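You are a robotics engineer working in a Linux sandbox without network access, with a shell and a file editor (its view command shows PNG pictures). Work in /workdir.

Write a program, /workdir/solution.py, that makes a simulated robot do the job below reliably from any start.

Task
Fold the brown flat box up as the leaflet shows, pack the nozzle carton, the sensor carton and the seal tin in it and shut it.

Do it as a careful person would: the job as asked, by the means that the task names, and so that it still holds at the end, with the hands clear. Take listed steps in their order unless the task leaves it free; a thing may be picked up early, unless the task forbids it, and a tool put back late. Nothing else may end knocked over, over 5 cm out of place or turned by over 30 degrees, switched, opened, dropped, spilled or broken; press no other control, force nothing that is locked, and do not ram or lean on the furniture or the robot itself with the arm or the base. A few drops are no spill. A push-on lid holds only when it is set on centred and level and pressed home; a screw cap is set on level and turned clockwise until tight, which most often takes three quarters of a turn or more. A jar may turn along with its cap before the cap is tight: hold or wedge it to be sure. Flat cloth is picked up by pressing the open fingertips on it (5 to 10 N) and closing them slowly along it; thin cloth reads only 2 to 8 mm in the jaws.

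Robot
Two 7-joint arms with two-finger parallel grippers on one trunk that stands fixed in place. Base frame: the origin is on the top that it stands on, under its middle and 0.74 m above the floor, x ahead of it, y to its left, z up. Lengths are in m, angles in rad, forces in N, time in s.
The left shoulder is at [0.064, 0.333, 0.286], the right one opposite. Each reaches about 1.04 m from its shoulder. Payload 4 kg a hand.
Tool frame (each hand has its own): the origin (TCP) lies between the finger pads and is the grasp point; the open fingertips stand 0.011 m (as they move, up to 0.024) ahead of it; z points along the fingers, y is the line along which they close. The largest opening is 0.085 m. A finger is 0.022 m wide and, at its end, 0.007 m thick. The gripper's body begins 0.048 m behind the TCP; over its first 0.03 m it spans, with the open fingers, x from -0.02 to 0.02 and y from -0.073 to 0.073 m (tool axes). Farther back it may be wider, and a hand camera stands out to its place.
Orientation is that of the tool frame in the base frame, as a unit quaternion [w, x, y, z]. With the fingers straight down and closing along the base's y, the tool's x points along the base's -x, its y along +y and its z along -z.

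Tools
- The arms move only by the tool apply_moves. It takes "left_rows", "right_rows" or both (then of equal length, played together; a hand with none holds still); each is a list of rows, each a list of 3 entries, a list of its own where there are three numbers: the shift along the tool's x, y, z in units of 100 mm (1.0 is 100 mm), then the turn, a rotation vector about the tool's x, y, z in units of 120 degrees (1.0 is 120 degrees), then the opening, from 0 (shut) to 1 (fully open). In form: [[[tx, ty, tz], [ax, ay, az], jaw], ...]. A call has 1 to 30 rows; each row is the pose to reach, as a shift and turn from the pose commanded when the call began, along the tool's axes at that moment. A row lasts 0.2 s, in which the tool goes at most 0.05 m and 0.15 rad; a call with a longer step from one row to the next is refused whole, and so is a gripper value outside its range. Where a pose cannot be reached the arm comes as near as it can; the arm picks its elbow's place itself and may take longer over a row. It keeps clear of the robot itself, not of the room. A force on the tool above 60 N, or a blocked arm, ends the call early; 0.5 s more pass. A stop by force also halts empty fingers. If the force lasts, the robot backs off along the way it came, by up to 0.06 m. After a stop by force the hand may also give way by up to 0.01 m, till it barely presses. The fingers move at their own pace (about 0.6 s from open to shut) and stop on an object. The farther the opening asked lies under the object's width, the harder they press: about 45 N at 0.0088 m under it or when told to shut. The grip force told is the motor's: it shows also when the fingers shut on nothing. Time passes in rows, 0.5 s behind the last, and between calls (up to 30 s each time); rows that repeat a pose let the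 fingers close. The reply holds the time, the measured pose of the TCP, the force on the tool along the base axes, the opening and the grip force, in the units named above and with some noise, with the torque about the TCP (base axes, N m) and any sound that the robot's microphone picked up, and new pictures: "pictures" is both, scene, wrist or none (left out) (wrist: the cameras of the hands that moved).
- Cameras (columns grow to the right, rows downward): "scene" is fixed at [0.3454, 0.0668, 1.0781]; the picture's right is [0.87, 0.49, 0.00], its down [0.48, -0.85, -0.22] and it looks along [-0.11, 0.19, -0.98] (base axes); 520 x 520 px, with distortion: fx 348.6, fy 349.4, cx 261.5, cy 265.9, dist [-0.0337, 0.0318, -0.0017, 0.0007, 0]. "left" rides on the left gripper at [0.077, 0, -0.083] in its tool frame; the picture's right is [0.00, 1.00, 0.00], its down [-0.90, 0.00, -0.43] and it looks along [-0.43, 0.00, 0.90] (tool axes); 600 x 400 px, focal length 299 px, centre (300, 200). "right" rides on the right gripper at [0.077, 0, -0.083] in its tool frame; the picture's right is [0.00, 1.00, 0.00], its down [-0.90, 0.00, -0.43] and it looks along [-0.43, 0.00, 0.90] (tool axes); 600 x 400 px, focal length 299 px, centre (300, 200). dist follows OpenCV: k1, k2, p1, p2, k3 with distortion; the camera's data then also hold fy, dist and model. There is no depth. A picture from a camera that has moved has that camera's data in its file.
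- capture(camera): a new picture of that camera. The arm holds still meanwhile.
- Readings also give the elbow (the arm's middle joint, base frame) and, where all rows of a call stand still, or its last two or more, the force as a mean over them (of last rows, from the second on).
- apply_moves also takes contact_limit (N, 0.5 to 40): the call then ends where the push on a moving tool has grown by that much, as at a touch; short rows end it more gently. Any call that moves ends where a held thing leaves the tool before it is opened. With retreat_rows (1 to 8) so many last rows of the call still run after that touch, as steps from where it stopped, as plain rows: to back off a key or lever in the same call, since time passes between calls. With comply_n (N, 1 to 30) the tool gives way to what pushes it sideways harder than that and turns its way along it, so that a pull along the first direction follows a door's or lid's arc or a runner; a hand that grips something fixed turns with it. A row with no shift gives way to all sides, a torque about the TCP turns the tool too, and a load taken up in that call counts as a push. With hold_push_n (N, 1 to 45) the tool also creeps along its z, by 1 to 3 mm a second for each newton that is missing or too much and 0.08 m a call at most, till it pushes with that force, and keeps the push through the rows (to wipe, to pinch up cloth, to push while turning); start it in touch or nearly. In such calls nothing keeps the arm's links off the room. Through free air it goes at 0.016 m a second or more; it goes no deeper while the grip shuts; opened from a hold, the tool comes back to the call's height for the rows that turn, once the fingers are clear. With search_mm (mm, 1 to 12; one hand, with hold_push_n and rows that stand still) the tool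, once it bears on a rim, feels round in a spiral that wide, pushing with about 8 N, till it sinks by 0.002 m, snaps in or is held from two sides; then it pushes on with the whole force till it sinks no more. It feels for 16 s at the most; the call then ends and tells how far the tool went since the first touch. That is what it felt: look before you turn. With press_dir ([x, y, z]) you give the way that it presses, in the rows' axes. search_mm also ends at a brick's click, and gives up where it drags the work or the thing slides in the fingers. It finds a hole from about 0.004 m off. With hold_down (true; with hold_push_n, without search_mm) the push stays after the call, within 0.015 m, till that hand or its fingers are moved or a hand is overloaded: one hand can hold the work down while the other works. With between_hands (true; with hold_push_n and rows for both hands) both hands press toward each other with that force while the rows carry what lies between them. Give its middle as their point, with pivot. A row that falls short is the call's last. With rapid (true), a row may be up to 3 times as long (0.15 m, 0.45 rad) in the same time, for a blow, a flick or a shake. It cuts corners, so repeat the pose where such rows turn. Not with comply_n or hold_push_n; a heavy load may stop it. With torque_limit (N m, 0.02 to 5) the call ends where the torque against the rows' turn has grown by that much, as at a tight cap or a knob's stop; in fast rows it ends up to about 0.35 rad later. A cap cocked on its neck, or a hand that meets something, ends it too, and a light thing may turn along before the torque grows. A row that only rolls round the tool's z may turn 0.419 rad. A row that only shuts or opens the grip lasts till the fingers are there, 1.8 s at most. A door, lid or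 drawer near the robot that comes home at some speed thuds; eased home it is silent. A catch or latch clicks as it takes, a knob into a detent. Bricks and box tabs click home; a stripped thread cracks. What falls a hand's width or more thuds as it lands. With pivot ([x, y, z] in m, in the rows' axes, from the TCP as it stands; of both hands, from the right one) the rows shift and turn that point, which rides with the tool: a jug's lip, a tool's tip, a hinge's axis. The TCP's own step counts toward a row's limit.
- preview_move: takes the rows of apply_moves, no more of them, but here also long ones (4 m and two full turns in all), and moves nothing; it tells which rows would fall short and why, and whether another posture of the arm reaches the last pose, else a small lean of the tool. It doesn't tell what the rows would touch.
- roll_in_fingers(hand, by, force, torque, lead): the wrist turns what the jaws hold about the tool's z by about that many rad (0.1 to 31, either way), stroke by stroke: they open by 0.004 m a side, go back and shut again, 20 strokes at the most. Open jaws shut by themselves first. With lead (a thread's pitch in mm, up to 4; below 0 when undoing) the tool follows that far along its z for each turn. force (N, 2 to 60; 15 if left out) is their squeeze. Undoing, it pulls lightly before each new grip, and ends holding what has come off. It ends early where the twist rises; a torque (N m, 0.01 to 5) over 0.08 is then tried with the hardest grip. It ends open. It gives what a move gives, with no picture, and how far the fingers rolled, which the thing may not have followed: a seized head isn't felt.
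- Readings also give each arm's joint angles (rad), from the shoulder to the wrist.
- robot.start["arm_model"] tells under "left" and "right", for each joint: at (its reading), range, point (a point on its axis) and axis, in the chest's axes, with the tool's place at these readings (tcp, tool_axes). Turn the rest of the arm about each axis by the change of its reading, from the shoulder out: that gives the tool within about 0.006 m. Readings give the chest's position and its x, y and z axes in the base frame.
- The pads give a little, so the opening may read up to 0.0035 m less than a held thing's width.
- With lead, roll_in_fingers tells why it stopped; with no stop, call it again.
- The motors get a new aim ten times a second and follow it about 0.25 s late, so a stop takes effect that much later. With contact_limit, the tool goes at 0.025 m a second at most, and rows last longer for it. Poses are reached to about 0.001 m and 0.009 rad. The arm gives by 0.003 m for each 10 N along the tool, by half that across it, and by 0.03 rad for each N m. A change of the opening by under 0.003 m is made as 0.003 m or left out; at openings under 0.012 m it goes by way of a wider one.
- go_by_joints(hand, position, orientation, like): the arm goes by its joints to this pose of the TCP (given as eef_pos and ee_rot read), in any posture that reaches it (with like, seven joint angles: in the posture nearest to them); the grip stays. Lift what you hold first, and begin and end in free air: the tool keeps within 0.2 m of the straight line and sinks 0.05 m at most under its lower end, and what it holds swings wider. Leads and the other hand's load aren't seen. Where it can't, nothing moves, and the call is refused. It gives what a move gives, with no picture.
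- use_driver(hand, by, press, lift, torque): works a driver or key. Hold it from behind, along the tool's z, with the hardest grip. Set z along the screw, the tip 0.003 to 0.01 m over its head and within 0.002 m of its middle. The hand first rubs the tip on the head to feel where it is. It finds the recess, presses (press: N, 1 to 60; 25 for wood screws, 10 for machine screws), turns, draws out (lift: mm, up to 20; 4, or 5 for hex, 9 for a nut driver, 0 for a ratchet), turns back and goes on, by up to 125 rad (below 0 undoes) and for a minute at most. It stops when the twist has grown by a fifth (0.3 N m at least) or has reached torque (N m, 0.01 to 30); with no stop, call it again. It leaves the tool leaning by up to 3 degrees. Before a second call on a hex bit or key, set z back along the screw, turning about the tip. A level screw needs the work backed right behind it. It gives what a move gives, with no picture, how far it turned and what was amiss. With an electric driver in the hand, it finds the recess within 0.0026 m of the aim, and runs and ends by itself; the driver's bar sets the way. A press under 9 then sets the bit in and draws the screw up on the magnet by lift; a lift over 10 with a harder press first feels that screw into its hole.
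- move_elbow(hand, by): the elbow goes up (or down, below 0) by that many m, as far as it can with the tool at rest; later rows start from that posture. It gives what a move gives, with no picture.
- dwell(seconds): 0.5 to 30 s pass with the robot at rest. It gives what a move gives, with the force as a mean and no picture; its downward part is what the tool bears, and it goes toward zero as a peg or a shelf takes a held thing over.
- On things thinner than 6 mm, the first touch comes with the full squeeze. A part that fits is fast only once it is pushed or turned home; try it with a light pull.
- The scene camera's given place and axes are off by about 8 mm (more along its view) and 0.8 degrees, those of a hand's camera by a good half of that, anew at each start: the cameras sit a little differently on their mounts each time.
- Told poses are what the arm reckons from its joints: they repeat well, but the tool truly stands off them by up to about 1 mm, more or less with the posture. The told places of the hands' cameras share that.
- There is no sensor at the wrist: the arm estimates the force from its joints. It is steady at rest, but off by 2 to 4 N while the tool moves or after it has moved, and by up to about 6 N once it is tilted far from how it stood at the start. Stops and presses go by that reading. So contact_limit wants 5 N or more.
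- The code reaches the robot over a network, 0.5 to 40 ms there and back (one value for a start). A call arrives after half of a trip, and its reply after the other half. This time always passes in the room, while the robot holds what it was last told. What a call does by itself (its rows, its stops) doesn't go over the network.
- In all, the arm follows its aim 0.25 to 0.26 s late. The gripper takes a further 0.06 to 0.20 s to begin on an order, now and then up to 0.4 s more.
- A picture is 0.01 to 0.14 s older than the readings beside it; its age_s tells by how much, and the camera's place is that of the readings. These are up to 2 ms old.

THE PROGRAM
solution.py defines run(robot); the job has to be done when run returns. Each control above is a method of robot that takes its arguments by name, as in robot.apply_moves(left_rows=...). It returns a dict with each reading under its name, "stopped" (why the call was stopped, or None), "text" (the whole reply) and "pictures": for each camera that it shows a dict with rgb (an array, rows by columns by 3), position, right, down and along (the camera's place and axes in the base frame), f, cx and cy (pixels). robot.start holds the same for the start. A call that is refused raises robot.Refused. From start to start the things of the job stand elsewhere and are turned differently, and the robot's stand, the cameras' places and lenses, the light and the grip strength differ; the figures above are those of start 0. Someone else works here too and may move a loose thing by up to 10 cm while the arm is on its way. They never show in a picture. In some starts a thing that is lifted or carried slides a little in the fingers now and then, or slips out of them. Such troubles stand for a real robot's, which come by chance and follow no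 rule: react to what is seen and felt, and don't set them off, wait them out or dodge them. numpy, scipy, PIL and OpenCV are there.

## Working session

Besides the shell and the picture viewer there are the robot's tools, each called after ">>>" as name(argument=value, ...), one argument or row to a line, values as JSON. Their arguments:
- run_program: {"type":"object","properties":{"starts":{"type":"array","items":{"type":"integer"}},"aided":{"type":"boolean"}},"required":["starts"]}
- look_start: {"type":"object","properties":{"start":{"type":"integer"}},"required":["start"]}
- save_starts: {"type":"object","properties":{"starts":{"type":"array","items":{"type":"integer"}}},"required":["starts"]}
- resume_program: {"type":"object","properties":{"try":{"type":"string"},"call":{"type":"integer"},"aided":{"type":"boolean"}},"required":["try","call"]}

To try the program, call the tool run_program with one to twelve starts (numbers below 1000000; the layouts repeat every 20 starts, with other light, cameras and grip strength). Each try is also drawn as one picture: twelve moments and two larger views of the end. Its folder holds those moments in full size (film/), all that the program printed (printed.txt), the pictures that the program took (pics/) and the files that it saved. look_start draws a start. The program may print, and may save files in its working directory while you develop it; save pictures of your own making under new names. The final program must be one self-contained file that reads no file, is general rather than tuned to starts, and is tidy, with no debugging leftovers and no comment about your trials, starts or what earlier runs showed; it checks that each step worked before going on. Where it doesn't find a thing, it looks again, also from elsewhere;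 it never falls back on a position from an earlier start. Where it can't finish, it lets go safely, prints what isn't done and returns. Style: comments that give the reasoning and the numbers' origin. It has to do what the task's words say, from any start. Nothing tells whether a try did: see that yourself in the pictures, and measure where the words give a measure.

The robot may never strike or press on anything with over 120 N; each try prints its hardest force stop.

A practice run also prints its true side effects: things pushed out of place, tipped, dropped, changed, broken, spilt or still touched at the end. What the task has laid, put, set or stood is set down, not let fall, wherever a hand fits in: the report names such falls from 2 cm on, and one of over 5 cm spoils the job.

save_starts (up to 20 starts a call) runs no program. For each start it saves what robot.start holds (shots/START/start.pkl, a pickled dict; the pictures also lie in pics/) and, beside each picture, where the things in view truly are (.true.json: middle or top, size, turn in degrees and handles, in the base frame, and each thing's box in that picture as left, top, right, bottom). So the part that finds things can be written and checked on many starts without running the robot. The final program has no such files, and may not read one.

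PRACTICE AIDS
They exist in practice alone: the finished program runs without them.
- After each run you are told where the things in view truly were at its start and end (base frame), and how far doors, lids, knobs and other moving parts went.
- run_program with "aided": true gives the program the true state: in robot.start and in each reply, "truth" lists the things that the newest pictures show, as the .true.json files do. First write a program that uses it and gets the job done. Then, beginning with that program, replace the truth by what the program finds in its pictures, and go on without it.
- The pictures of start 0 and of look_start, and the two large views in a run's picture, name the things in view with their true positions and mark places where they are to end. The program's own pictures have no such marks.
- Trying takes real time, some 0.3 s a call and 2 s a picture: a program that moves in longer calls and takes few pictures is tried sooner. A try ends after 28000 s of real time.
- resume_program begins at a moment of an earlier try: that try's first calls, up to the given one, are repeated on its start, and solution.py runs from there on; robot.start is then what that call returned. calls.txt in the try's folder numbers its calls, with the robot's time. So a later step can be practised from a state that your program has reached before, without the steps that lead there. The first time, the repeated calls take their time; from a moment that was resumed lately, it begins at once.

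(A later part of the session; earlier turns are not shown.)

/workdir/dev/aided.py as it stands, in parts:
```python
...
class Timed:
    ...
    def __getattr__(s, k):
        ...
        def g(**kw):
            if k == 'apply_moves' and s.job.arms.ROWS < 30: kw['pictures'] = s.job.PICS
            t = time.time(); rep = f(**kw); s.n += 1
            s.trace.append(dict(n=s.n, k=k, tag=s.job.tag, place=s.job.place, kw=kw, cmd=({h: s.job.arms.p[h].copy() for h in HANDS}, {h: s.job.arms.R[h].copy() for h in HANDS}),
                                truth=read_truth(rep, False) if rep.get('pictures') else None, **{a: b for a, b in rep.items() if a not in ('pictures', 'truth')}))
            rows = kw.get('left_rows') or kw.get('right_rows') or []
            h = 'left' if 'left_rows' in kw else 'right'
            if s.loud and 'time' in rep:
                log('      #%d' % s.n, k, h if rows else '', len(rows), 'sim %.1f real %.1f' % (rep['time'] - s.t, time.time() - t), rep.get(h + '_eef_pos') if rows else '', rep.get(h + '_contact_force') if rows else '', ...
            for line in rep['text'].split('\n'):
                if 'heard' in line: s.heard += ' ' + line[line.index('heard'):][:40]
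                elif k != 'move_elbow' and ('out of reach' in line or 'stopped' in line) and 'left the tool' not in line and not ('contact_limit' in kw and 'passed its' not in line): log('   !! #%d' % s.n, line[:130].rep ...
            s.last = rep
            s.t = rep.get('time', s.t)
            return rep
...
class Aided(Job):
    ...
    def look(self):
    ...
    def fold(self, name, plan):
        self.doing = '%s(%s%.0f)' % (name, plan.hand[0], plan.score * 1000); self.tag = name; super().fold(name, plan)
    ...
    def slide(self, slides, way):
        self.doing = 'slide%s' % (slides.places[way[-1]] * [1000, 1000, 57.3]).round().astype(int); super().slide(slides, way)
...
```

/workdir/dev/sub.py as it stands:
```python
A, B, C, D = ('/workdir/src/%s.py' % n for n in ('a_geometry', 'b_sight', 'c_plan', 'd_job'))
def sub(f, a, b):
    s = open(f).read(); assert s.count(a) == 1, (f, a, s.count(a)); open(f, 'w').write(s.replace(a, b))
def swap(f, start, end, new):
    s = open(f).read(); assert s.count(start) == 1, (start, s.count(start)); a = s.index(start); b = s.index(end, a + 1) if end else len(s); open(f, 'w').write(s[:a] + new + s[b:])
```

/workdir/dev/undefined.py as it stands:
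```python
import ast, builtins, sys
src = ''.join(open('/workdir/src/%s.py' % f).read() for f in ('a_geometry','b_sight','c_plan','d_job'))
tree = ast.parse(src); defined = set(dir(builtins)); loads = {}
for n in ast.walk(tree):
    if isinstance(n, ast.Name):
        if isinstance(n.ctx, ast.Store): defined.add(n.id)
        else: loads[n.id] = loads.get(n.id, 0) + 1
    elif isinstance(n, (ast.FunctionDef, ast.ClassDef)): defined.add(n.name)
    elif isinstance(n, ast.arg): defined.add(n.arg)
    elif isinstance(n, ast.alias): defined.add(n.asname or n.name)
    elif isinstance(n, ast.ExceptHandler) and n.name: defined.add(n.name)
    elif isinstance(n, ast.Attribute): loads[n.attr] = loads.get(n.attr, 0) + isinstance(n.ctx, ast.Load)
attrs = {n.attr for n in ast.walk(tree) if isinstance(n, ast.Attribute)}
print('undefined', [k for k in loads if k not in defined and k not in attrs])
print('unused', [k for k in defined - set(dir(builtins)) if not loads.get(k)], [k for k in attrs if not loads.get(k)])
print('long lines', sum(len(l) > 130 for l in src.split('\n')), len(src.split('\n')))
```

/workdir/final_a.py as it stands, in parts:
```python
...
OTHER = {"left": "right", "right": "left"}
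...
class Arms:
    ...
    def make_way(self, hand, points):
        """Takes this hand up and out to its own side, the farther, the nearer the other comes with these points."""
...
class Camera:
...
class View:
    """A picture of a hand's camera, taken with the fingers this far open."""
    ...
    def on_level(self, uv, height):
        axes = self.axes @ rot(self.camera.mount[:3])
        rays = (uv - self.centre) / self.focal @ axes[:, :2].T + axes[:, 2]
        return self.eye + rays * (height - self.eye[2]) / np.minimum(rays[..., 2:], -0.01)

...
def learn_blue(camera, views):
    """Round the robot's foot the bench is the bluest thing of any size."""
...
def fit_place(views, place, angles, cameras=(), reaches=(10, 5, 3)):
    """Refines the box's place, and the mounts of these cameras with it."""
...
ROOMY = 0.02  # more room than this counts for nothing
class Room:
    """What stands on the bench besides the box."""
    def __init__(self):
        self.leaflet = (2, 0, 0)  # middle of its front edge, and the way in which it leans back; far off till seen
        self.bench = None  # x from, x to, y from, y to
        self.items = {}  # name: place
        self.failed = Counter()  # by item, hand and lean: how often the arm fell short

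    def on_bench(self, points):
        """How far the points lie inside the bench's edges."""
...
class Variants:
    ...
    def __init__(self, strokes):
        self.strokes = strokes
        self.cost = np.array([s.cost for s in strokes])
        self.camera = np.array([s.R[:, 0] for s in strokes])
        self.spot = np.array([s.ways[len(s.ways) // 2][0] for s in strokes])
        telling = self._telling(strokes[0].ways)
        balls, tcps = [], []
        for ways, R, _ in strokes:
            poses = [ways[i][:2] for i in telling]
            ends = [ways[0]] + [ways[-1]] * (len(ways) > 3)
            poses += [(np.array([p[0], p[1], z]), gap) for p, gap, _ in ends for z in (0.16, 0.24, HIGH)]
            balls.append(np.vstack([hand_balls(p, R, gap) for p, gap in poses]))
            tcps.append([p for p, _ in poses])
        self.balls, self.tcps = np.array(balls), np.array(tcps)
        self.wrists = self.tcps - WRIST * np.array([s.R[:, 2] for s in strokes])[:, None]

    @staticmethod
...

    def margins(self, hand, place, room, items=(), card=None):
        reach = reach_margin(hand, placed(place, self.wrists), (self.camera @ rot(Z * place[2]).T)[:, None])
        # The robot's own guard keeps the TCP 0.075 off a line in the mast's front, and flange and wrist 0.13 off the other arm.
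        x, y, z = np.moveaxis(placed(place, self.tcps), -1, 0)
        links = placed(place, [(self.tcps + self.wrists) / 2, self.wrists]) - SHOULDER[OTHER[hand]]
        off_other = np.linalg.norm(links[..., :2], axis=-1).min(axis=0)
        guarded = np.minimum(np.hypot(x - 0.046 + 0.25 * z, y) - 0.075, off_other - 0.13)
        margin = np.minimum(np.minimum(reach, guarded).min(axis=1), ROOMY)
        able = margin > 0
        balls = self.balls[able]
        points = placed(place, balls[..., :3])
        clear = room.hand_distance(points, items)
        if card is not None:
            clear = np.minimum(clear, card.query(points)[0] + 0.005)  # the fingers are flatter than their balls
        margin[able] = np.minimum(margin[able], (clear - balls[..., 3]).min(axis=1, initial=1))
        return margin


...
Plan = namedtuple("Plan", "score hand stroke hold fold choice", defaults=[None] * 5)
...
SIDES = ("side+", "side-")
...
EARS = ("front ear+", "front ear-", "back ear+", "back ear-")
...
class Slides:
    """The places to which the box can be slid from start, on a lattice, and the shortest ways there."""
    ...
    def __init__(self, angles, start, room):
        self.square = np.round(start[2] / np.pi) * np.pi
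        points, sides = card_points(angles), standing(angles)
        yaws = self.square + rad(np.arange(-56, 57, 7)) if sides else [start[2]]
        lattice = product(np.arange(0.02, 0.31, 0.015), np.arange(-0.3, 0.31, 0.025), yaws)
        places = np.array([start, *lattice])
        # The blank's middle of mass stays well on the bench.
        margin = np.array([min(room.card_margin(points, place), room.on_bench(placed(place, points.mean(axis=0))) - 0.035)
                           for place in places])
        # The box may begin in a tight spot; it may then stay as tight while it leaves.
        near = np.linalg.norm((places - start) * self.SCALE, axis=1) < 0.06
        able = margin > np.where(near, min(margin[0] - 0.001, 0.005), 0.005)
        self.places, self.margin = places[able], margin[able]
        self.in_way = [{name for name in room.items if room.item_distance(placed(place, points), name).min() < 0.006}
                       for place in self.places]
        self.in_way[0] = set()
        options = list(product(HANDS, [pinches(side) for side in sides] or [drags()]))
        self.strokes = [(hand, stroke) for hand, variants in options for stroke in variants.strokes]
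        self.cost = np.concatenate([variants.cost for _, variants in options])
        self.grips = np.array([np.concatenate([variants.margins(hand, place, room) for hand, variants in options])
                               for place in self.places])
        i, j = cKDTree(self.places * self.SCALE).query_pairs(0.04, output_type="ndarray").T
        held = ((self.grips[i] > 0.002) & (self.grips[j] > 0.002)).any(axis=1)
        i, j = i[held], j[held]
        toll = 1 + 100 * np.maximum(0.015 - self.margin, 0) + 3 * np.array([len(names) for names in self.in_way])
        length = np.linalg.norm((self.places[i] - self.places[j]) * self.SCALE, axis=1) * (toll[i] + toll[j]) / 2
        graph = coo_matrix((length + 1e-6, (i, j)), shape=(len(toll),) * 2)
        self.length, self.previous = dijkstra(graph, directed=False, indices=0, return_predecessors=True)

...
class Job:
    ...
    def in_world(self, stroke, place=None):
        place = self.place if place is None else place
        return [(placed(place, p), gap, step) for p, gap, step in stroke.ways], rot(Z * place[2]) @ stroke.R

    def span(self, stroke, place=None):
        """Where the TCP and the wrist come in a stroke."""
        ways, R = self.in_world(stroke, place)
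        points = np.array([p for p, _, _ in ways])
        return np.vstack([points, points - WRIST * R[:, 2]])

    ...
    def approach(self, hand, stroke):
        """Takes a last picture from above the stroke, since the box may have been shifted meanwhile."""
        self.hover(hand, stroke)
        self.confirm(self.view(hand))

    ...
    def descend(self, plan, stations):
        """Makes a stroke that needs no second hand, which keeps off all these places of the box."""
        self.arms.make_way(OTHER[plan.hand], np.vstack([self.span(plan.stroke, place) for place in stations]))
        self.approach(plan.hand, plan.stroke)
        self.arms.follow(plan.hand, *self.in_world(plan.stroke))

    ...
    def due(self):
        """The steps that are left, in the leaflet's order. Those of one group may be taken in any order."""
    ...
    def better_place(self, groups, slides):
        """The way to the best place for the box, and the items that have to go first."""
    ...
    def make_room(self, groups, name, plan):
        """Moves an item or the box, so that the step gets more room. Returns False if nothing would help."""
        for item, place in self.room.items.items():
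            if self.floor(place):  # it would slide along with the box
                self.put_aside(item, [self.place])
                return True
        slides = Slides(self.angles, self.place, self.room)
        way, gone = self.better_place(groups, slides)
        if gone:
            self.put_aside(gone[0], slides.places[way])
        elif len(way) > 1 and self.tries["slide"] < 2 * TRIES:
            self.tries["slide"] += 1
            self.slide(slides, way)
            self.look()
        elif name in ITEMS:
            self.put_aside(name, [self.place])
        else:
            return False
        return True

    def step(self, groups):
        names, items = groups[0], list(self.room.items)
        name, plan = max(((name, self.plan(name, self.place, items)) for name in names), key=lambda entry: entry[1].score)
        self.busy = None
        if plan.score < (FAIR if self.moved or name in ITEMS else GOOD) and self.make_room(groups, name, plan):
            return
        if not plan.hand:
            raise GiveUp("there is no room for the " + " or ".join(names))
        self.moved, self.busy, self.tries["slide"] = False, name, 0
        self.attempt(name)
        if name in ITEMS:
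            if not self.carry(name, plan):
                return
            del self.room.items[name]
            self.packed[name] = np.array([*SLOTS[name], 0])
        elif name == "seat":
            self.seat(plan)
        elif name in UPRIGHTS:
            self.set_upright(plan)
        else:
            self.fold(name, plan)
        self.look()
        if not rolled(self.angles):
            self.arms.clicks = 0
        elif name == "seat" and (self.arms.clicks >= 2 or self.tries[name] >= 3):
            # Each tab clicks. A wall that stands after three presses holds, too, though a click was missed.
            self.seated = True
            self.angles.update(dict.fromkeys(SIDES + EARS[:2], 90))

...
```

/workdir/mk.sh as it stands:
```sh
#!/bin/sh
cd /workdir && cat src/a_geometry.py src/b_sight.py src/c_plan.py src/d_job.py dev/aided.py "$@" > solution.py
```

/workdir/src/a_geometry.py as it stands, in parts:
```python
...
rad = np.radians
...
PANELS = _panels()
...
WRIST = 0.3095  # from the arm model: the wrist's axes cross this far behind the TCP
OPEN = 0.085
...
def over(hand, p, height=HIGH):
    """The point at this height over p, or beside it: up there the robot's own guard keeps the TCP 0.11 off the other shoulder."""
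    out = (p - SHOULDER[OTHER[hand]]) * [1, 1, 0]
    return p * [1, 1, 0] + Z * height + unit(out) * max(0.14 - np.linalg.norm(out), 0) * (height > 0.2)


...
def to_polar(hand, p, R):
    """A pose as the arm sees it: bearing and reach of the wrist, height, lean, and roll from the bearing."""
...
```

```bash
cd /workdir && sed -n 33,200p src/d_job.py; grep -n "def plan_alone" -A10 src/c_plan.py; grep -n "def plan_carry" -A20 src/c_plan.py; cat dev/lib.py; cat runs/082_start84/pics/377_left.json
```

```text
    def view(self, hand):
        view = View(self.robot.capture(camera=hand)["pictures"][hand], self.cameras[hand], self.arms.gap[hand], self.room)
        view.hide(self.arms.balls(OTHER[hand]))
        view.fill(view.clear, placed(self.room.leaflet, LEAFLET), 0)
        return view

    def view_from(self, hand, p, R):
        try:
            self.arms.swing(hand, p, R, OPEN)
        except OutOfReach:
            print(f"The {hand} hand looks from as near as it gets.")
        return self.view(hand)

    def view_of(self, hand, points, **options):
        _, p, R = plan_view(hand, points, self.room, **options)
        if p is None:
            raise Snag(f"the {hand} hand has nowhere to look from")
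        self.arms.make_way(OTHER[hand], p)
        return self.view_from(hand, p, R)

    def sweep(self):
        """Pictures of the whole bench, and of what lies behind the arm bases."""
        views = []
        for hand in HANDS:
            self.arms.make_way(OTHER[hand], np.zeros(3))
            for x, y, lean in SURVEY:
                views.append(self.view_from(hand, np.array([x, y * np.sign(SHOULDER[hand][1]), 0.45]), downward(X, lean)))
        return views

    def survey(self):
        """Finds everything. The flat blank is a known pattern, seen from many sides, and so also tells how the cameras sit."""
        arms = self.arms
        for hand in HANDS:
            arms.rise(hand)
        for hand in sorted(HANDS, key=lambda h: -abs(arms.p[h][1])):
            arms.swing(hand, *from_polar(hand, [rad(25) * np.sign(SHOULDER[hand][1]), 0.33, HIGH, 0, 0, 0]))
            arms.elbow_up(hand)
        views = self.sweep()
        for camera in self.cameras.values():
            learn_blue(camera, [view for view in views if view.camera is camera])
        plan = BenchPlan(views)
        self.place = plan.blank()
        self.room.leaflet = plan.leaflet(self.place)
        close = [self.view_of(hand, placed(self.place, card_points({})), rolls=[roll])
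                 for hand in HANDS[::-1] for roll in (-65, 0, 65)]
        self.place = fit_place(views + close, self.place, {}, list(self.cameras.values()), (12, 8, 4, 3))
        plan = BenchPlan(views)
        self.room.bench, self.room.leaflet = plan.edges, plan.leaflet(self.place)
        for view in views:
            view.fill(view.clear, placed(self.room.leaflet, LEAFLET), 0)
        for name in ITEMS:
            place = self.sight(name, views + close)
            if place is None:
                self.lost.add(name)
            else:
                self.room.items[name] = place

    def sight(self, name, views, near=None):
        """The item's place, if any of the views shows it."""
        found = [sighting for view in views for sighting in sightings(view, name, self.room, near)]
        score, place = max(found, key=lambda sighting: sighting[0], default=(0, None))
        return place if score > 0.5 else None

    def views_of(self, points, count):
        """Pictures from some way apart, by the hand that is best placed for them."""
        hand = max(HANDS, key=lambda h: plan_view(h, points, self.room)[0] - 0.3 * apart(self.arms.p[h], points.mean(axis=0)))
        views = []
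        for _ in range(count):
            views.append(self.view_of(hand, points, apart_from=views))
        return views

    def search(self, name, last):
        """The item's middle and axes. Looks where it was last seen, then all over the bench."""
        box = Model(self.place, self.angles)
        for near in [last] * (last is not None) + [None]:
            if near is None:
                views = self.sweep()
                fields = [item_field(view, name, box) for view in views]
                near = likeliest_spot(views, fields, self.room.bench[:2], self.room.bench[2:])
            body = fit_body(self.views_of(ring(*near[:2], 0.02, 0.08), 4), name, box, near)
            if body:
                return body
        raise Snag(f"the {name} is not in sight")

    def find_lost(self):
        """Finds the items that fell or were moved, and lays them flat if need be."""
        while self.lost:
            name = min(self.lost)
            middle, axes = self.search(name, self.room.items.get(name))
            self.room.items[name] = np.array([*middle[:2], np.arctan2(axes[1, 0], axes[0, 0])])
            if abs(axes[2, 2]) > FLAT and middle[2] < 0.022 and not (name in self.cramped and self.floor(middle)):
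                self.lost.remove(name)
            else:
                self.draw_clear(name, middle, axes)

    def box_views(self, after):
        """Two pictures of the box, in which the panels that were just moved count most."""
        points = card_points(self.angles)
        if after:
            points = np.vstack([points, np.resize(card_points({**self.angles, **after}, after), points.shape)])
        return self.views_of(placed(self.place, points), 2)

    def look(self):
        """Measures where the box lies and how it is folded after the last step, and where the items are."""
        possible = outcomes(self.busy)
        after = possible[0] if possible else {}
        guesses = [{**self.angles, **folds} for folds in [{}] + possible]
        loose = [name for name in list(PANELS)[1:] if name not in after and not (self.seated and name in TRAY)]
        for attempt in range(3):
            views = self.box_views(after) if attempt < 2 else self.sweep()
            place, angles = measure_box(views, self.place, guesses, list(after), loose)
            if Model(place, angles).misfit(views) < MISFIT:
                well_aimed, self.place = apart(place, self.place) < 0.05, place
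                if well_aimed:
                    break
        else:
            raise Snag("the box does not look as it should")
        self.angles = angles
        for name, known in self.room.items.items():
            seen = self.sight(name, views, known)
            if seen is not None and apart(seen, known) > 0.012:
                self.room.items[name] = seen
        if angles["back"] + angles["lid"] < 60:
            for name in list(self.packed):
                self.check_packed(name, views)

    def slot(self, name, place):
        return np.array([*placed(place, [*SLOTS[name], 0])[:2], place[2]])

    def floor(self, place):
        return floor_at(self.place, self.angles, place)

    def check_packed(self, name, views):
        slot = self.slot(name, self.place)
        seen = self.sight(name, views, slot)
        if seen is None:
            seen = self.search(name, slot)[0]
        if apart(seen, slot) > 0.018:
            print(f"The {name} does not lie where it was put.")
            del self.packed[name]
            self.room.items[name] = seen
            self.lost.add(name)

    # Strokes

    def in_world(self, stroke, place=None):
        place = self.place if place is None else place
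        return [(placed(place, p), gap, step) for p, gap, step in stroke.ways], rot(Z * place[2]) @ stroke.R

    def span(self, stroke, place=None):
        """Where the TCP and the wrist come in a stroke."""
        ways, R = self.in_world(stroke, place)
        points = np.array([p for p, _, _ in ways])
        return np.vstack([points, points - WRIST * R[:, 2]])

    def hover(self, hand, stroke, place=None):
        ways, R = self.in_world(stroke, place)
        self.arms.swing(hand, over(hand, ways[0][0]), R, ways[0][1])

    def approach(self, hand, stroke):
        """Takes a last picture from above the stroke, since the box may have been shifted meanwhile."""
        self.hover(hand, stroke)
        self.confirm(self.view(hand))

    def confirm(self, view):
        place = fit_place([view], self.place, self.angles)
        if apart(place, self.place) > 0.012 or Model(place, self.angles).misfit([view]) > MISFIT:
            raise Snag("the box has been moved")
403:def plan_alone(variants, places, room, items=(), card=None):
404-    """The best hand and variant for a stroke that has to fit at all these places."""
405-    best = NO_PLAN
406-    for hand in HANDS:
407-        margin = np.min([variants.margins(hand, place, room, items, card) for place in places], axis=0)
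408-        score = np.where(margin > 0.002, margin - variants.cost, -1)
409-        if score.max() > best.score:
410-            best = Plan(score.max(), hand, variants.strokes[score.argmax()])
411-    return best
412-
413-
665:def plan_carry(name, target, room, card, floor, hands=HANDS):
666-    """The hand and the grips to take an item and to set it down at target; the lean has to be the same in both."""
667-    card = cKDTree(card)
668-    others = [other for other in room.items if other != name]
669-    ends = (takes(name, floor(room.items[name])), room.items[name]), (grips(name, 0.008, floor(target)), target)
670-    best = Carry(-1)
671-    for hand in hands:
672-        scores = []
673-        for variants, place in ends:
674-            margin = variants.margins(hand, place, room, others, card)
675-            scores.append(np.where(margin > 0, margin - variants.cost, -1).reshape(-1, len(GRIP_LEANS)))
676-        worse = np.minimum(*(score.max(axis=0) for score in scores))
677-        worse = worse - [0.015 * room.failed[name, hand, lean] for lean in GRIP_LEANS]
678-        lean = worse.argmax()
679-        if worse[lean] > best.score:
680-            take, put = (variants.strokes[score[:, lean].argmax() * len(GRIP_LEANS) + lean]
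681-                         for (variants, _), score in zip(ends, scores))
682-            best = Carry(worse[lean], hand, take, put, np.array(target), (name, hand, GRIP_LEANS[lean]))
683-    return best
684-
685-
import pickle, sys, glob, time
for f in ('a_geometry','b_sight','c_plan','d_job'): exec(open(f'/workdir/src/{f}.py').read())
exec(open('/workdir/dev/aided.py').read())
{"position": [0.1391, -0.0726, 0.4172], "right": [-0.5653, -0.8249, 0.0016], "down": [-0.8034, 0.5511, 0.2257], "along": [-0.1871, 0.1263, -0.9742], "f": 299.0, "cx": 300.0, "cy": 200.0, "age_s": 0.084}
```

View /workdir/runs/082_start84/pics/395_left.png

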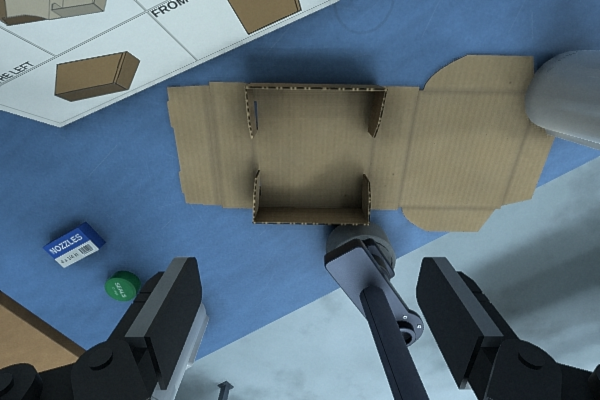

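```bash
cd /workdir && cat > dev/p84.py <<'E'
exec(open('/workdir/dev/lib.py').read())
import json
R64 = pickle.load(open('runs/081_start64/records.pkl','rb'))
room = Room(); room.bench = R64[-1]['bench']; room.leaflet = R64[-1]['leaflet']
cam = Camera()
def view(n):
    d = json.load(open('runs/082_start84/pics/%s.json' % n)); d['rgb'] = cv2.imread('runs/082_start84/pics/%s.png' % n)[..., ::-1].copy()
    return View(d, cam, OPEN, room)
learn_blue(cam, [view(n) for n in ('016_left','019_left','027_left','029_left')])
vs = [view(n) for n in ('392_left','395_left')]
angles = {**dict.fromkeys(PANELS, 0.0), **dict.fromkeys(SIDES, 90), **dict.fromkeys(EARS, 95)}
c = vs[1].on_level(np.array([[312., 150.]]), 0.003)[0]; e = vs[1].on_level(np.array([[480., 145.]]), 0.003)[0]
place = np.array([*c[:2], np.arctan2(*(e - c)[1::-1]) - np.pi / 2])
place = fit_place(vs, place, angles); print(place * [1000, 1000, 57.3])
room.items = {'nozzle carton': np.array([0.256, 0.361, rad(-96)]), 'seal tin': np.array([*vs[1].on_level(np.array([[122., 284.]]), 0.02)[0][:2], 0]), 'sensor carton': np.array([0.33, -0.39, 0])}
job = Job.__new__(Job); job.room, job.place, job.angles, job.seated, job.packed, job.tries = room, place, angles, False, {}, Counter()
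groups = job.due(); print(groups, job.plan('front', place, list(room.items))[:2])
slides = Slides(angles, place, room); way, gone = job.better_place(groups, slides)
print((slides.places[way] * [1000, 1000, 57.3]).round(), gone)
plan, stations = slides.plan(way, 1)
ways, R = job.in_world(plan.stroke); p = over(plan.hand, ways[0][0])
print(plan.hand, plan.score, len(stations), ways[0][0], p, 'z', R[:, 2].round(2), 'x', R[:, 0].round(2), to_polar(plan.hand, p, R), 'wrist', p - WRIST * R[:, 2])
pickle.dump((room, place, angles), open('/tmp/p84.pkl', 'wb'))
E
python dev/p84.py; grep -n "def over" -A16 src/a_geometry.py; grep -n "def to_polar" -A26 src/a_geometry.py
```

```text
[ 171.3832  -28.5035 -215.2139]
[['front'], ['inner'], ['seat'], ['wing+', 'wing-', 'flap'], ['nozzle carton'], ['sensor carton'], ['seal tin'], ['back'], ['lid']] (np.float64(-0.02863343752720174), 'left')
[[ 171.  -29. -215.]
 [ 170.  -25. -208.]
 [ 170.  -25. -201.]
 [ 170.  -50. -194.]
 [ 170.  -75. -187.]
 [ 170. -100. -180.]] ()
left 0.02 6 [ 0.2421 -0.0784  0.11  ] [ 0.2421 -0.0784  0.32  ] z [ 0.  0. -1.] x [-0.58 -0.82  0.  ] [-1.1514  0.4471  0.32    0.     -0.     -1.0337] wrist [ 0.2421 -0.0784  0.6295]
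226:def over(hand, p, height=HIGH):
227-    """The point at this height over p, or beside it: up there the robot's own guard keeps the TCP 0.11 off the other shoulder."""
228-    out = (p - SHOULDER[OTHER[hand]]) * [1, 1, 0]
229-    return p * [1, 1, 0] + Z * height + unit(out) * max(0.14 - np.linalg.norm(out), 0) * (height > 0.2)
230-
231-
232-def ball_gap(a, b):
233-    return (np.linalg.norm(a[:, None, :3] - b[:, :3], axis=-1) - a[:, 3:] - b[:, 3]).min()
234-
235-
236-def to_polar(hand, p, R):
237-    """A pose as the arm sees it: bearing and reach of the wrist, height, lean, and roll from the bearing."""
238-    wrist = p - WRIST * R[:, 2] - SHOULDER[hand]
239-    outer = np.sign(SHOULDER[hand][1]) * 0.9  # the way behind the shoulder leads round its outer side
240-    bearing = outer + wrap(np.arctan2(wrist[1], wrist[0]) - outer)
241-    local = rot(-Z * bearing) @ R
242-    lean = unit(np.cross(-Z, local[:, 2])) * np.arccos(np.clip(-local[2, 2], -1, 1))
236:def to_polar(hand, p, R):
237-    """A pose as the arm sees it: bearing and reach of the wrist, height, lean, and roll from the bearing."""
238-    wrist = p - WRIST * R[:, 2] - SHOULDER[hand]
239-    outer = np.sign(SHOULDER[hand][1]) * 0.9  # the way behind the shoulder leads round its outer side
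240-    bearing = outer + wrap(np.arctan2(wrist[1], wrist[0]) - outer)
241-    local = rot(-Z * bearing) @ R
242-    lean = unit(np.cross(-Z, local[:, 2])) * np.arccos(np.clip(-local[2, 2], -1, 1))
243-    x = rot(-lean) @ local[:, 0]
244-    return np.array([bearing, np.hypot(wrist[0], wrist[1]), p[2], lean[0], lean[1], np.arctan2(x[1], x[0])])
245-
246-
247-def from_polar(hand, polar):
248-    bearing, reach, height, lean_x, lean_y, roll = polar
249-    R = rot(Z * bearing) @ rot([lean_x, lean_y, 0]) @ downward(heading(roll))
250-    p = SHOULDER[hand] + reach * heading(bearing) + WRIST * R[:, 2]
251-    return np.array([p[0], p[1], height]), R
252-
253-
254-class Arms:
255-    """Moves the hands through poses in the base frame, keeping track of what each was last told."""
256-    ROWS = 30  # the most that a call takes
257-
258-    def __init__(self, robot, room):
259-        self.robot, self.room = robot, room
260-        self.reading = robot.start
261-        self.p, self.R, self.gap = {}, {}, {}
262-        self.clicks = 0
```

```bash
cd /workdir && python - <<'E'
exec(open('/workdir/dev/sub.py').read())
sub(C, '''        self.failed = Counter()  # by item, hand and lean: how often the arm fell short
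''', '''        self.failed = Counter()  # by item, hand and lean: how often the arm fell short
        self.doubted = []  # hand and orientation of the one-handed strokes begun since the last one that worked
''')
sub(C, '''        self.camera = np.array([s.R[:, 0] for s in strokes])
''', '''        self.camera, self.along = (np.array([s.R[:, axis] for s in strokes]) for axis in (0, 2))
''')
sub(C, '''        self.wrists = self.tcps - WRIST * np.array([s.R[:, 2] for s in strokes])[:, None]
''', '''        self.wrists = self.tcps - WRIST * self.along[:, None]
''')
sub(C, '''    def margins(self, hand, place, room, items=(), card=None):
''', '''    def doubts(self, hand, room):
        """Margin lost for being rolled, and for being leant, like a stroke that failed. Two failures rule a variant out."""
        return sum(ROOMY / 4 * np.sum([self.camera @ R[:, 0] > 0.8, self.along @ R[:, 2] > 0.995], axis=0)
                   for who, R in room.doubted if who == hand)

    def margins(self, hand, place, room, items=(), card=None):
''')
sub(C, '''        score = np.where(margin > 0.002, margin - variants.cost, -1)
        if score.max() > best.score:
            best = Plan(score.max(), hand, variants.strokes[score.argmax()])''', '''        margin = margin - variants.doubts(hand, room)
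        score = np.where(margin > 0.002, margin - variants.cost, -1)
        if score.max() > best.score:
            best = Plan(score.max(), hand, variants.strokes[score.argmax()])''')
sub(C, '''        self.grips = np.array([np.concatenate([variants.margins(hand, place, room) for hand, variants in options])
                               for place in self.places])
''', '''        self.grips = np.hstack([np.array([variants.margins(hand, place, room) for place in self.places])
                                - variants.doubts(hand, room) for hand, variants in options])
''')
sub(D, '''        self.arms.make_way(OTHER[plan.hand], np.vstack([self.span(plan.stroke, place) for place in stations]))
        self.approach(''', '''        self.room.doubted.append((plan.hand, plan.stroke.R))
        self.arms.make_way(OTHER[plan.hand], np.vstack([self.span(plan.stroke, place) for place in stations]))
        self.approach(''')
sub(D, '''            self.slide(slides, way)
            self.look()
''', '''            self.slide(slides, way)
            self.room.doubted.clear()
            self.look()
''')
sub(D, '''            self.fold(name, plan)
        self.look()
''', '''            self.fold(name, plan)
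        self.room.doubted.clear()
        self.look()
''')
E
python dev/undefined.py; cat >> dev/p84.py <<'E'
for k in range(6):
    room.doubted.append((plan.hand, plan.stroke.R))
    slides = Slides(angles, place, room); way, gone = job.better_place(groups, slides)
    if len(way) < 2: print('stay'); break
    plan, stations = slides.plan(way, 1); ways, R = job.in_world(plan.stroke)
    print(plan.hand, '%.3f' % plan.score, len(stations), (stations[-1] * [1000, 1000, 57.3]).round(), ways[0][0], 'z', R[:, 2].round(2), 'x', R[:, 0].round(2))
E
python dev/p84.py | tail -8; sed -n 140,170p dev/aided.py
```

```text
undefined []
unused ['__init__', 'run', '_'] []
long lines 0 2342
 [ 170. -100. -180.]] ()
left 0.02 6 [ 0.2421 -0.0784  0.11  ] [ 0.2421 -0.0784  0.32  ] z [ 0.  0. -1.] x [-0.58 -0.82  0.  ] [-1.1514  0.4471  0.32    0.     -0.     -1.0337] wrist [ 0.2421 -0.0784  0.6295]
right 0.020 6 [ 170. -100. -180.] [ 0.2421 -0.0784  0.11  ] z [ 0.  0. -1.] x [0.58 0.82 0.  ]
left 0.012 6 [ 170. -100. -180.] [ 0.2385 -0.0834  0.112 ] z [ 0.15  0.21 -0.97] x [-0.56 -0.79 -0.26]
right 0.012 6 [ 170. -100. -180.] [ 0.2456 -0.0733  0.112 ] z [-0.15 -0.21 -0.97] x [ 0.56  0.79 -0.26]
left 0.009 6 [ 170. -100. -180.] [ 0.249  -0.0686  0.1123] z [-0.29 -0.41 -0.87] x [-0.5  -0.71  0.5 ]
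right 0.005 6 [ 170. -100. -180.] [ 0.2421 -0.0784  0.11  ] z [ 0.  0. -1.] x [0.58 0.82 0.  ]
left 0.002 6 [ 170. -100. -180.] [ 0.2385 -0.0834  0.112 ] z [ 0.15  0.21 -0.97] x [-0.56 -0.79 -0.26]
def run(robot):
    job = Aided(Timed(robot))
    try:
        job.work(); log('DONE t=%.0f' % job.arms.reading['time'])
    except GiveUp as reason:
        log('GAVE UP', reason, job.due())
    finally:
        job.save()

def _true_item(job, name, views):
    for v in views:
        for t in v.raw or []:
            if t['name'] == name: return t
def _patch():
    view0, search0, draw0, views0 = Aided.view, Job.search, Job.draw_clear, Job.views_of
    def view(self, hand):
        v = view0(self, hand); v.raw = v.record['raw'] = [t for t in self.robot.last.get('truth') or [] if t['name'] in ITEMS]; return v
    def views_of(self, points, count):
        self.last_views = views0(self, points, count); return self.last_views
    def search(self, name, last):
        self.tag = 'search ' + name
        try: m, A = search0(self, name, last)
        except Snag:
            t = _true_item(self, name, self.last_views); log('  search FAILED', name, t and (t['centre'], t['tilt'])); raise
        t = _true_item(self, name, self.last_views); s = '  #%d found %s at%s tilt%.0f' % (self.robot.n, name[:4], (unplaced(self.place, m) * 1000).round().astype(int), np.degrees(np.arccos(abs(A[2, 2]))))
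        if t: s += ' true tilt%.0f err%s' % (t['tilt'], ((m - t['centre']) * 1000).round().astype(int))
        log(re.sub(r'\s+', ' ', s)); return m, A
    def draw_clear(self, name, middle, axes):
        self.doing += 'DRAW'; self.tag = 'draw'; draw0(self, name, middle, axes)
    Aided.view, Aided.search, Aided.draw_clear, Aided.views_of = view, search, draw_clear, views_of
_patch()
```

```bash
cd /workdir && cat src/a_geometry.py src/b_sight.py src/c_plan.py src/d_job.py > final_b.py && sed -i "s/line\[:130\].replace('out of reach, approached as far as the arm can', '')/line[:260].replace('out of reach, approached as far as the arm can', '')/" dev/aided.py && ./mk.sh && python -c "import solution"
```

```text
(no output)
```

>>> run_program(
  starts=[84,87,89,83,86,91,92,94,95,96,98,104],
  aided=true,
)

```text
start 84: the program ran to its end; ended at 1509 s after 756 calls; force stops 1, the hardest at 60 N; side effects: none; picture: runs/083_start84/film.png
truly, at the start (base frame, m): brown flat box middle [0.154, 0.076, 0.002], turned -179.0 degrees; nozzle carton middle [0.256, 0.361, 0.01], turned -96.0 degrees; brown flat box inside top [0.154, 0.074, 0.003], turned -179.0 degrees; sensor carton middle [0.161, -0.355, 0.01], turned 72.0 degrees; leaflet middle [0.433, 0.003, 0.133], turned -103.0 degrees; brown flat box left side middle [0.266, 0.078, 0.002], turned to 0.0 degrees (shut 90.0, open 0.0); brown flat box left back ear middle [0.267, -0.028, 0.002], turned to 0.0 degrees (shut 90.0, open 0.0); brown flat box left front ear middle [0.264, 0.185, 0.002], turned to -0.0 degrees (shut 90.0, open 0.0); brown flat box left lid wing middle [0.258, -0.133, 0.002], turned to 0.0 degrees (shut 90.0, open 0.0); brown flat box back wall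 middle [0.156, -0.03, 0.002], turned to -0.0 degrees (shut 90.0, open 0.0); brown flat box front wall middle [0.153, 0.182, 0.002], turned to -0.0 degrees (shut 90.0, open 0.0); brown flat box wall top middle [0.153, 0.21, 0.002], turned to -0.0 degrees (shut 90.0, open 0.0); brown flat box inner wall middle [0.152, 0.238, 0.002], turned to 0.0 degrees (shut 90.0, open 0.0); brown flat box lid middle [0.157, -0.131, 0.002], turned to 0.0 degrees (shut 90.0, open 0.0); brown flat box right side middle [0.043, 0.075, 0.002], turned to 0.0 degrees (shut 90.0, open 0.0); brown flat box right back ear middle [0.045, -0.031, 0.002], turned to 0.0 degrees (shut 90.0, open 0.0)
truly, at the end (base frame, m): brown flat box lid middle [0.2, -0.083, 0.05], turned to 92.4 degrees (shut 90.0, open 0.0); brown flat box left lid wing middle [0.282, -0.08, 0.031], turned to 92.0 degrees (shut 90.0, open 0.0); brown flat box back wall middle [0.2, -0.159, 0.026], turned to 87.8 degrees (shut 90.0, open 0.0); brown flat box left side middle [0.287, -0.076, 0.026], turned to 89.8 degrees (shut 90.0, open 0.0); leaflet middle [0.433, 0.003, 0.133], turned -103.0 degrees; brown flat box wall top middle [0.2, 0.003, 0.051], turned to 81.2 degrees (shut 90.0, open 0.0); brown flat box right lid wing middle [0.12, -0.08, 0.031], turned to 94.2 degrees (shut 90.0, open 0.0); brown flat box lid flap middle [0.2, -0.006, 0.03], turned to 87.3 degrees (shut 90.0, open 0.0); brown flat box inner wall middle [0.2, -0.001, 0.027], turned to 97.8 degrees (shut 90.0, open 0.0); brown flat box right side middle [0.114, -0.076, 0.026], turned to 91.4 degrees (shut 90.0, open 0.0); brown flat box front wall middle [0.2, 0.006, 0.026], turned to 89.5 degrees (shut 90.0, open 0.0)
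truly, parts that move: brown flat box left side turns from 90 (shut) to 0 (open) degrees: 0 at the start, 0 to 160.9 on the way, 89.8 at the end; brown flat box left back ear turns from 90 (shut) to 0 (open) degrees: 0 at the start, -78.6 to 160 on the way, 92.3 at the end; brown flat box left front ear turns from 90 (shut) to 0 (open) degrees: -0 at the start, -78.6 to 159.7 on the way, 89.6 at the end; brown flat box left lid wing turns from 90 (shut) to 0 (open) degrees: 0 at the start, 0 to 157.9 on the way, 92 at the end; brown flat box back wall turns from 90 (shut) to 0 (open) degrees: -0 at the start, -0.1 to 90.6 on the way, 87.8 at the end; brown flat box front wall turns from 90 (shut) to 0 (open) degrees: -0 at the start, -0.1 to 90.3 on the way, 89.5 at the end; brown flat box wall top turns from 90 (shut) to 0 (open) degrees: -0 at the start, -0.2 to 95.6 on the way, 81.2 at the end; brown flat box inner wall turns from 90 (shut) to 0 (open) degrees: 0 at the start, -0.1 to 110 on the way, 97.8 at the end
survey t=78 [154.  76. 181.] ['nozzle carton', 'sensor carton', 'seal tin']
#74 slide[125 100 181] 
   !! #85 stopped in row 8 (right hand): the force on the tool passed its limit at 60 N (the readings are from after the stop); the commanded pose is now the measured one
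Looking again: stopped in row 8 (right hand): the force on the tool passed its limit at 60 N (the readings are from after the stop).
#96 side-(l4) 
#111 slide[140 75 181] 
#144 side-(l6) s-=84 fe-=-43 be-=-43 
#164 slide[215 125 166] s-=90 
#197 side+(r11) s+=84 fe+=-43 be+=-43 
#221 bear+(r4) s+=91 be+=95 
#238 slide[185 75 173] 
#264 fear-(l18) fe-=93 
#290 bear-(r6) be-=93 
#306 slide[170 -25 145] s-=90 
#331 fear+(l7) fe+=95 
   !! #352 left hand : row 2 (row 2: joint 6, 7 at its end (1 is at the shoulder); short by 0.035 m and 0.14 rad)
Looking again: the left hand did not reach its pose.
#361 slide[170 -100 180] 
#381 slide[170 -100 180] 
#403 front(l8) front=24 
#441 inner(l6) front=90 top=76 inner=103 fe+=90 
#460 seat top=81 inner=98 heard: click, click
#484 flap(r9) flap=65 
#503 slide[80 175 215] 
#541 wing-(l8) w-=92 
#559 slide[125 125 194] 
#593 wing+(l10) w+=94 moved[10 2 -2]
#618 NOZZ(r6) 
#643 SENS(r6) 
#665 SEAL(r1) 
#684 slide[260 300 173] 
#705 back(r20) back=23 flap=54 
#728 slide[200 -75 180] 
#756 lid(r10) back=88 lid=92 flap=87 
DONE t=1508

start 87: the program ran to its end; ended at 1677 s after 834 calls; force stops 0; side effects: none; picture: runs/083_start87/film.png
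truly, at the start (base frame, m): brown flat box middle [0.079, -0.152, 0.002], turned 177.0 degrees; nozzle carton middle [0.252, 0.242, 0.01], turned -10.0 degrees; brown flat box inside top [0.079, -0.154, 0.003], turned 177.0 degrees; sensor carton middle [0.145, -0.624, 0.01], turned 179.0 degrees; seal tin middle [-0.003, 0.165, 0.01], turned 97.0 degrees; leaflet middle [0.415, -0.102, 0.133], turned -72.0 degrees; brown flat box left front ear middle [0.196, -0.051, 0.002], turned to -0.0 degrees (shut 90.0, open 0.0); brown flat box left side middle [0.19, -0.158, 0.002], turned to 0.0 degrees (shut 90.0, open 0.0); brown flat box left lid wing middle [0.169, -0.367, 0.002], turned to 0.0 degrees (shut 90.0, open 0.0)
truly, at the end (base frame, m): brown flat box middle [0.245, -0.3, 0.002], turned 159.0 degrees; nozzle carton middle [0.281, -0.304, 0.013], turned -21.0 degrees; brown flat box inside top [0.244, -0.302, 0.003], turned 159.0 degrees; sensor carton middle [0.242, -0.349, 0.013], turned 159.0 degrees; seal tin middle [0.21, -0.276, 0.013], turned 48.0 degrees; brown flat box wall top middle [0.273, -0.227, 0.051], turned to 81.5 degrees (shut 90.0, open 0.0); brown flat box lid middle [0.243, -0.307, 0.051], turned to 91.8 degrees (shut 90.0, open 0.0); brown flat box lid flap middle [0.27, -0.234, 0.031], turned to 87.8 degrees (shut 90.0, open 0.0); brown flat box left lid wing middle [0.319, -0.332, 0.032], turned to 95.6 degrees (shut 90.0, open 0.0); brown flat box inner wall middle [0.271, -0.23, 0.027], turned to 97.6 degrees (shut 90.0, open 0.0); brown flat box front wall middle [0.274, -0.224, 0.026], turned to 89.5 degrees (shut 90.0, open 0.0); brown flat box left side middle [0.326, -0.331, 0.026], turned to 89.8 degrees (shut 90.0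, open 0.0); leaflet middle [0.415, -0.102, 0.133], turned -72.0 degrees; brown flat box right lid wing middle [0.169, -0.275, 0.032], turned to 95.0 degrees (shut 90.0, open 0.0); brown flat box left back ear middle [0.273, -0.393, 0.026], turned to 92.9 degrees (shut 90.0, open 0.0); brown flat box right side middle [0.164, -0.269, 0.026], turned to 89.9 degrees (shut 90.0, open 0.0)
truly, parts that move: brown flat box left front ear turns from 90 (shut) to 0 (open) degrees: -0 at the start, -74.4 to 163.3 on the way, 89.6 at the end; brown flat box left side turns from 90 (shut) to 0 (open) degrees: 0 at the start, 0 to 160.8 on the way, 89.8 at the end; brown flat box left lid wing turns from 90 (shut) to 0 (open) degrees: 0 at the start, 0 to 163 on the way, 95.6 at the end; brown flat box left back ear turns from 90 (shut) to 0 (open) degrees: 0 at the start, -77.8 to 164.2 on the way, 92.9 at the end; brown flat box lid flap turns from 90 (shut) to 0 (open) degrees: 0 at the start, 0 to 114.4 on the way, 87.8 at the end; brown flat box lid turns from 90 (shut) to 0 (open) degrees: 0 at the start, -0.6 to 91.8 on the way, 91.8 at the end; brown flat box back wall turns from 90 (shut) to 0 (open) degrees: -0 at the start, -0.2 to 90.7 on the way, 87.8 at the end; brown flat box front wall turns from 90 (shut) to 0 (open) degrees: -0 at the start, -0 to 90.5 on the way, 89.5 at the end
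survey t=74 [  80. -154.  177.] ['nozzle carton', 'sensor carton', 'seal tin']
#96 side-(r-1) s-=83 fe-=-40 be-=-43 
#152 slide[245 225 124] s-=90 
#169 slide[245 225 124] 
#205 side+(l6) s+=82 fe+=-27 be+=-31 
#233 fear+(l17) s+=91 fe+=91 
#260 fear-(l13) fe-=96 
#287 bear-(r10) be-=96 
#300 slide[245 175 124] 
#326 bear+(r13) be+=43 
#356 bear+(r18) be+=96 
#381 front(l5) CONFIRM[-1 -4] 
#395 slide[200 175 152] 
#419 front(l-1) CONFIRM[2 -3] 
#441 front(l-6) 
#460 slide[155 -125 187] 
#490 front(l-2) CONFIRM[1 -4] front=22 
#506 slide[185 -125 194] 
#534 inner(l15) front=90 top=75 inner=104 fe-=90 
#552 seat top=81 inner=98 heard: click, click
#580 flap(r12) flap=66 
#594 slide[140 50 194] 
#628 wing+(l14) w+=95 moved[14 3 -2]
#645 slide[170 100 166] 
#678 wing-(r5) w-=96 moved[-6 3 1]
#705 NOZZ(r15) 
#735 SENS(r6) 
#755 SEAL(r15) 
#771 slide[230 300 159] 
#790 back(r16) back=23 flap=54 
#807 slide[245 -300 159] 
#834 lid(r13) back=88 lid=92 flap=88 
DONE t=1677

start 89: the program ran to its end; ended at 2730 s after 1817 calls; force stops 0; side effects: none; picture: runs/083_start89/film.png
truly, at the start (base frame, m): brown flat box middle [0.153, -0.007, 0.002], turned -173.0 degrees; nozzle carton middle [0.187, 0.333, 0.01], turned -164.0 degrees; brown flat box inside top [0.153, -0.009, 0.003], turned -173.0 degrees; sensor carton middle [0.31, -0.507, 0.01], turned 53.0 degrees; seal tin middle [0.104, 0.237, 0.01], turned -148.0 degrees; leaflet middle [0.439, 0.006, 0.133], turned -87.0 degrees; brown flat box left front ear middle [0.251, 0.113, 0.002], turned to -0.0 degrees (shut 90.0, open 0.0); brown flat box left back ear middle [0.275, -0.099, 0.002], turned to 0.0 degrees (shut 90.0, open 0.0); brown flat box left lid wing middle [0.277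, -0.204, 0.002], turned to 0.0 degrees (shut 90.0, open 0.0); brown flat box left side middle [0.264, 0.006, 0.002], turned to 0.0 degrees (shut 90.0, open 0.0); brown flat box inner wall middle [0.135, 0.154, 0.002], turned to 0.0 degrees (shut 90.0, open 0.0); brown flat box wall top middle [0.138, 0.126, 0.002], turned to -0.0 degrees (shut 90.0, open 0.0); brown flat box front wall middle [0.141, 0.099, 0.002], turned to -0.0 degrees (shut 90.0, open 0.0); brown flat box lid middle [0.177, -0.213, 0.002], turned to 0.0 degrees (shut 90.0, open 0.0); brown flat box back wall middle [0.165, -0.112, 0.002], turned to -0.0 degrees (shut 90.0, open 0.0); brown flat box lid flap middle [0.188, -0.309, 0.002], turned to 0.0 degrees (shut 90.0, open 0.0)
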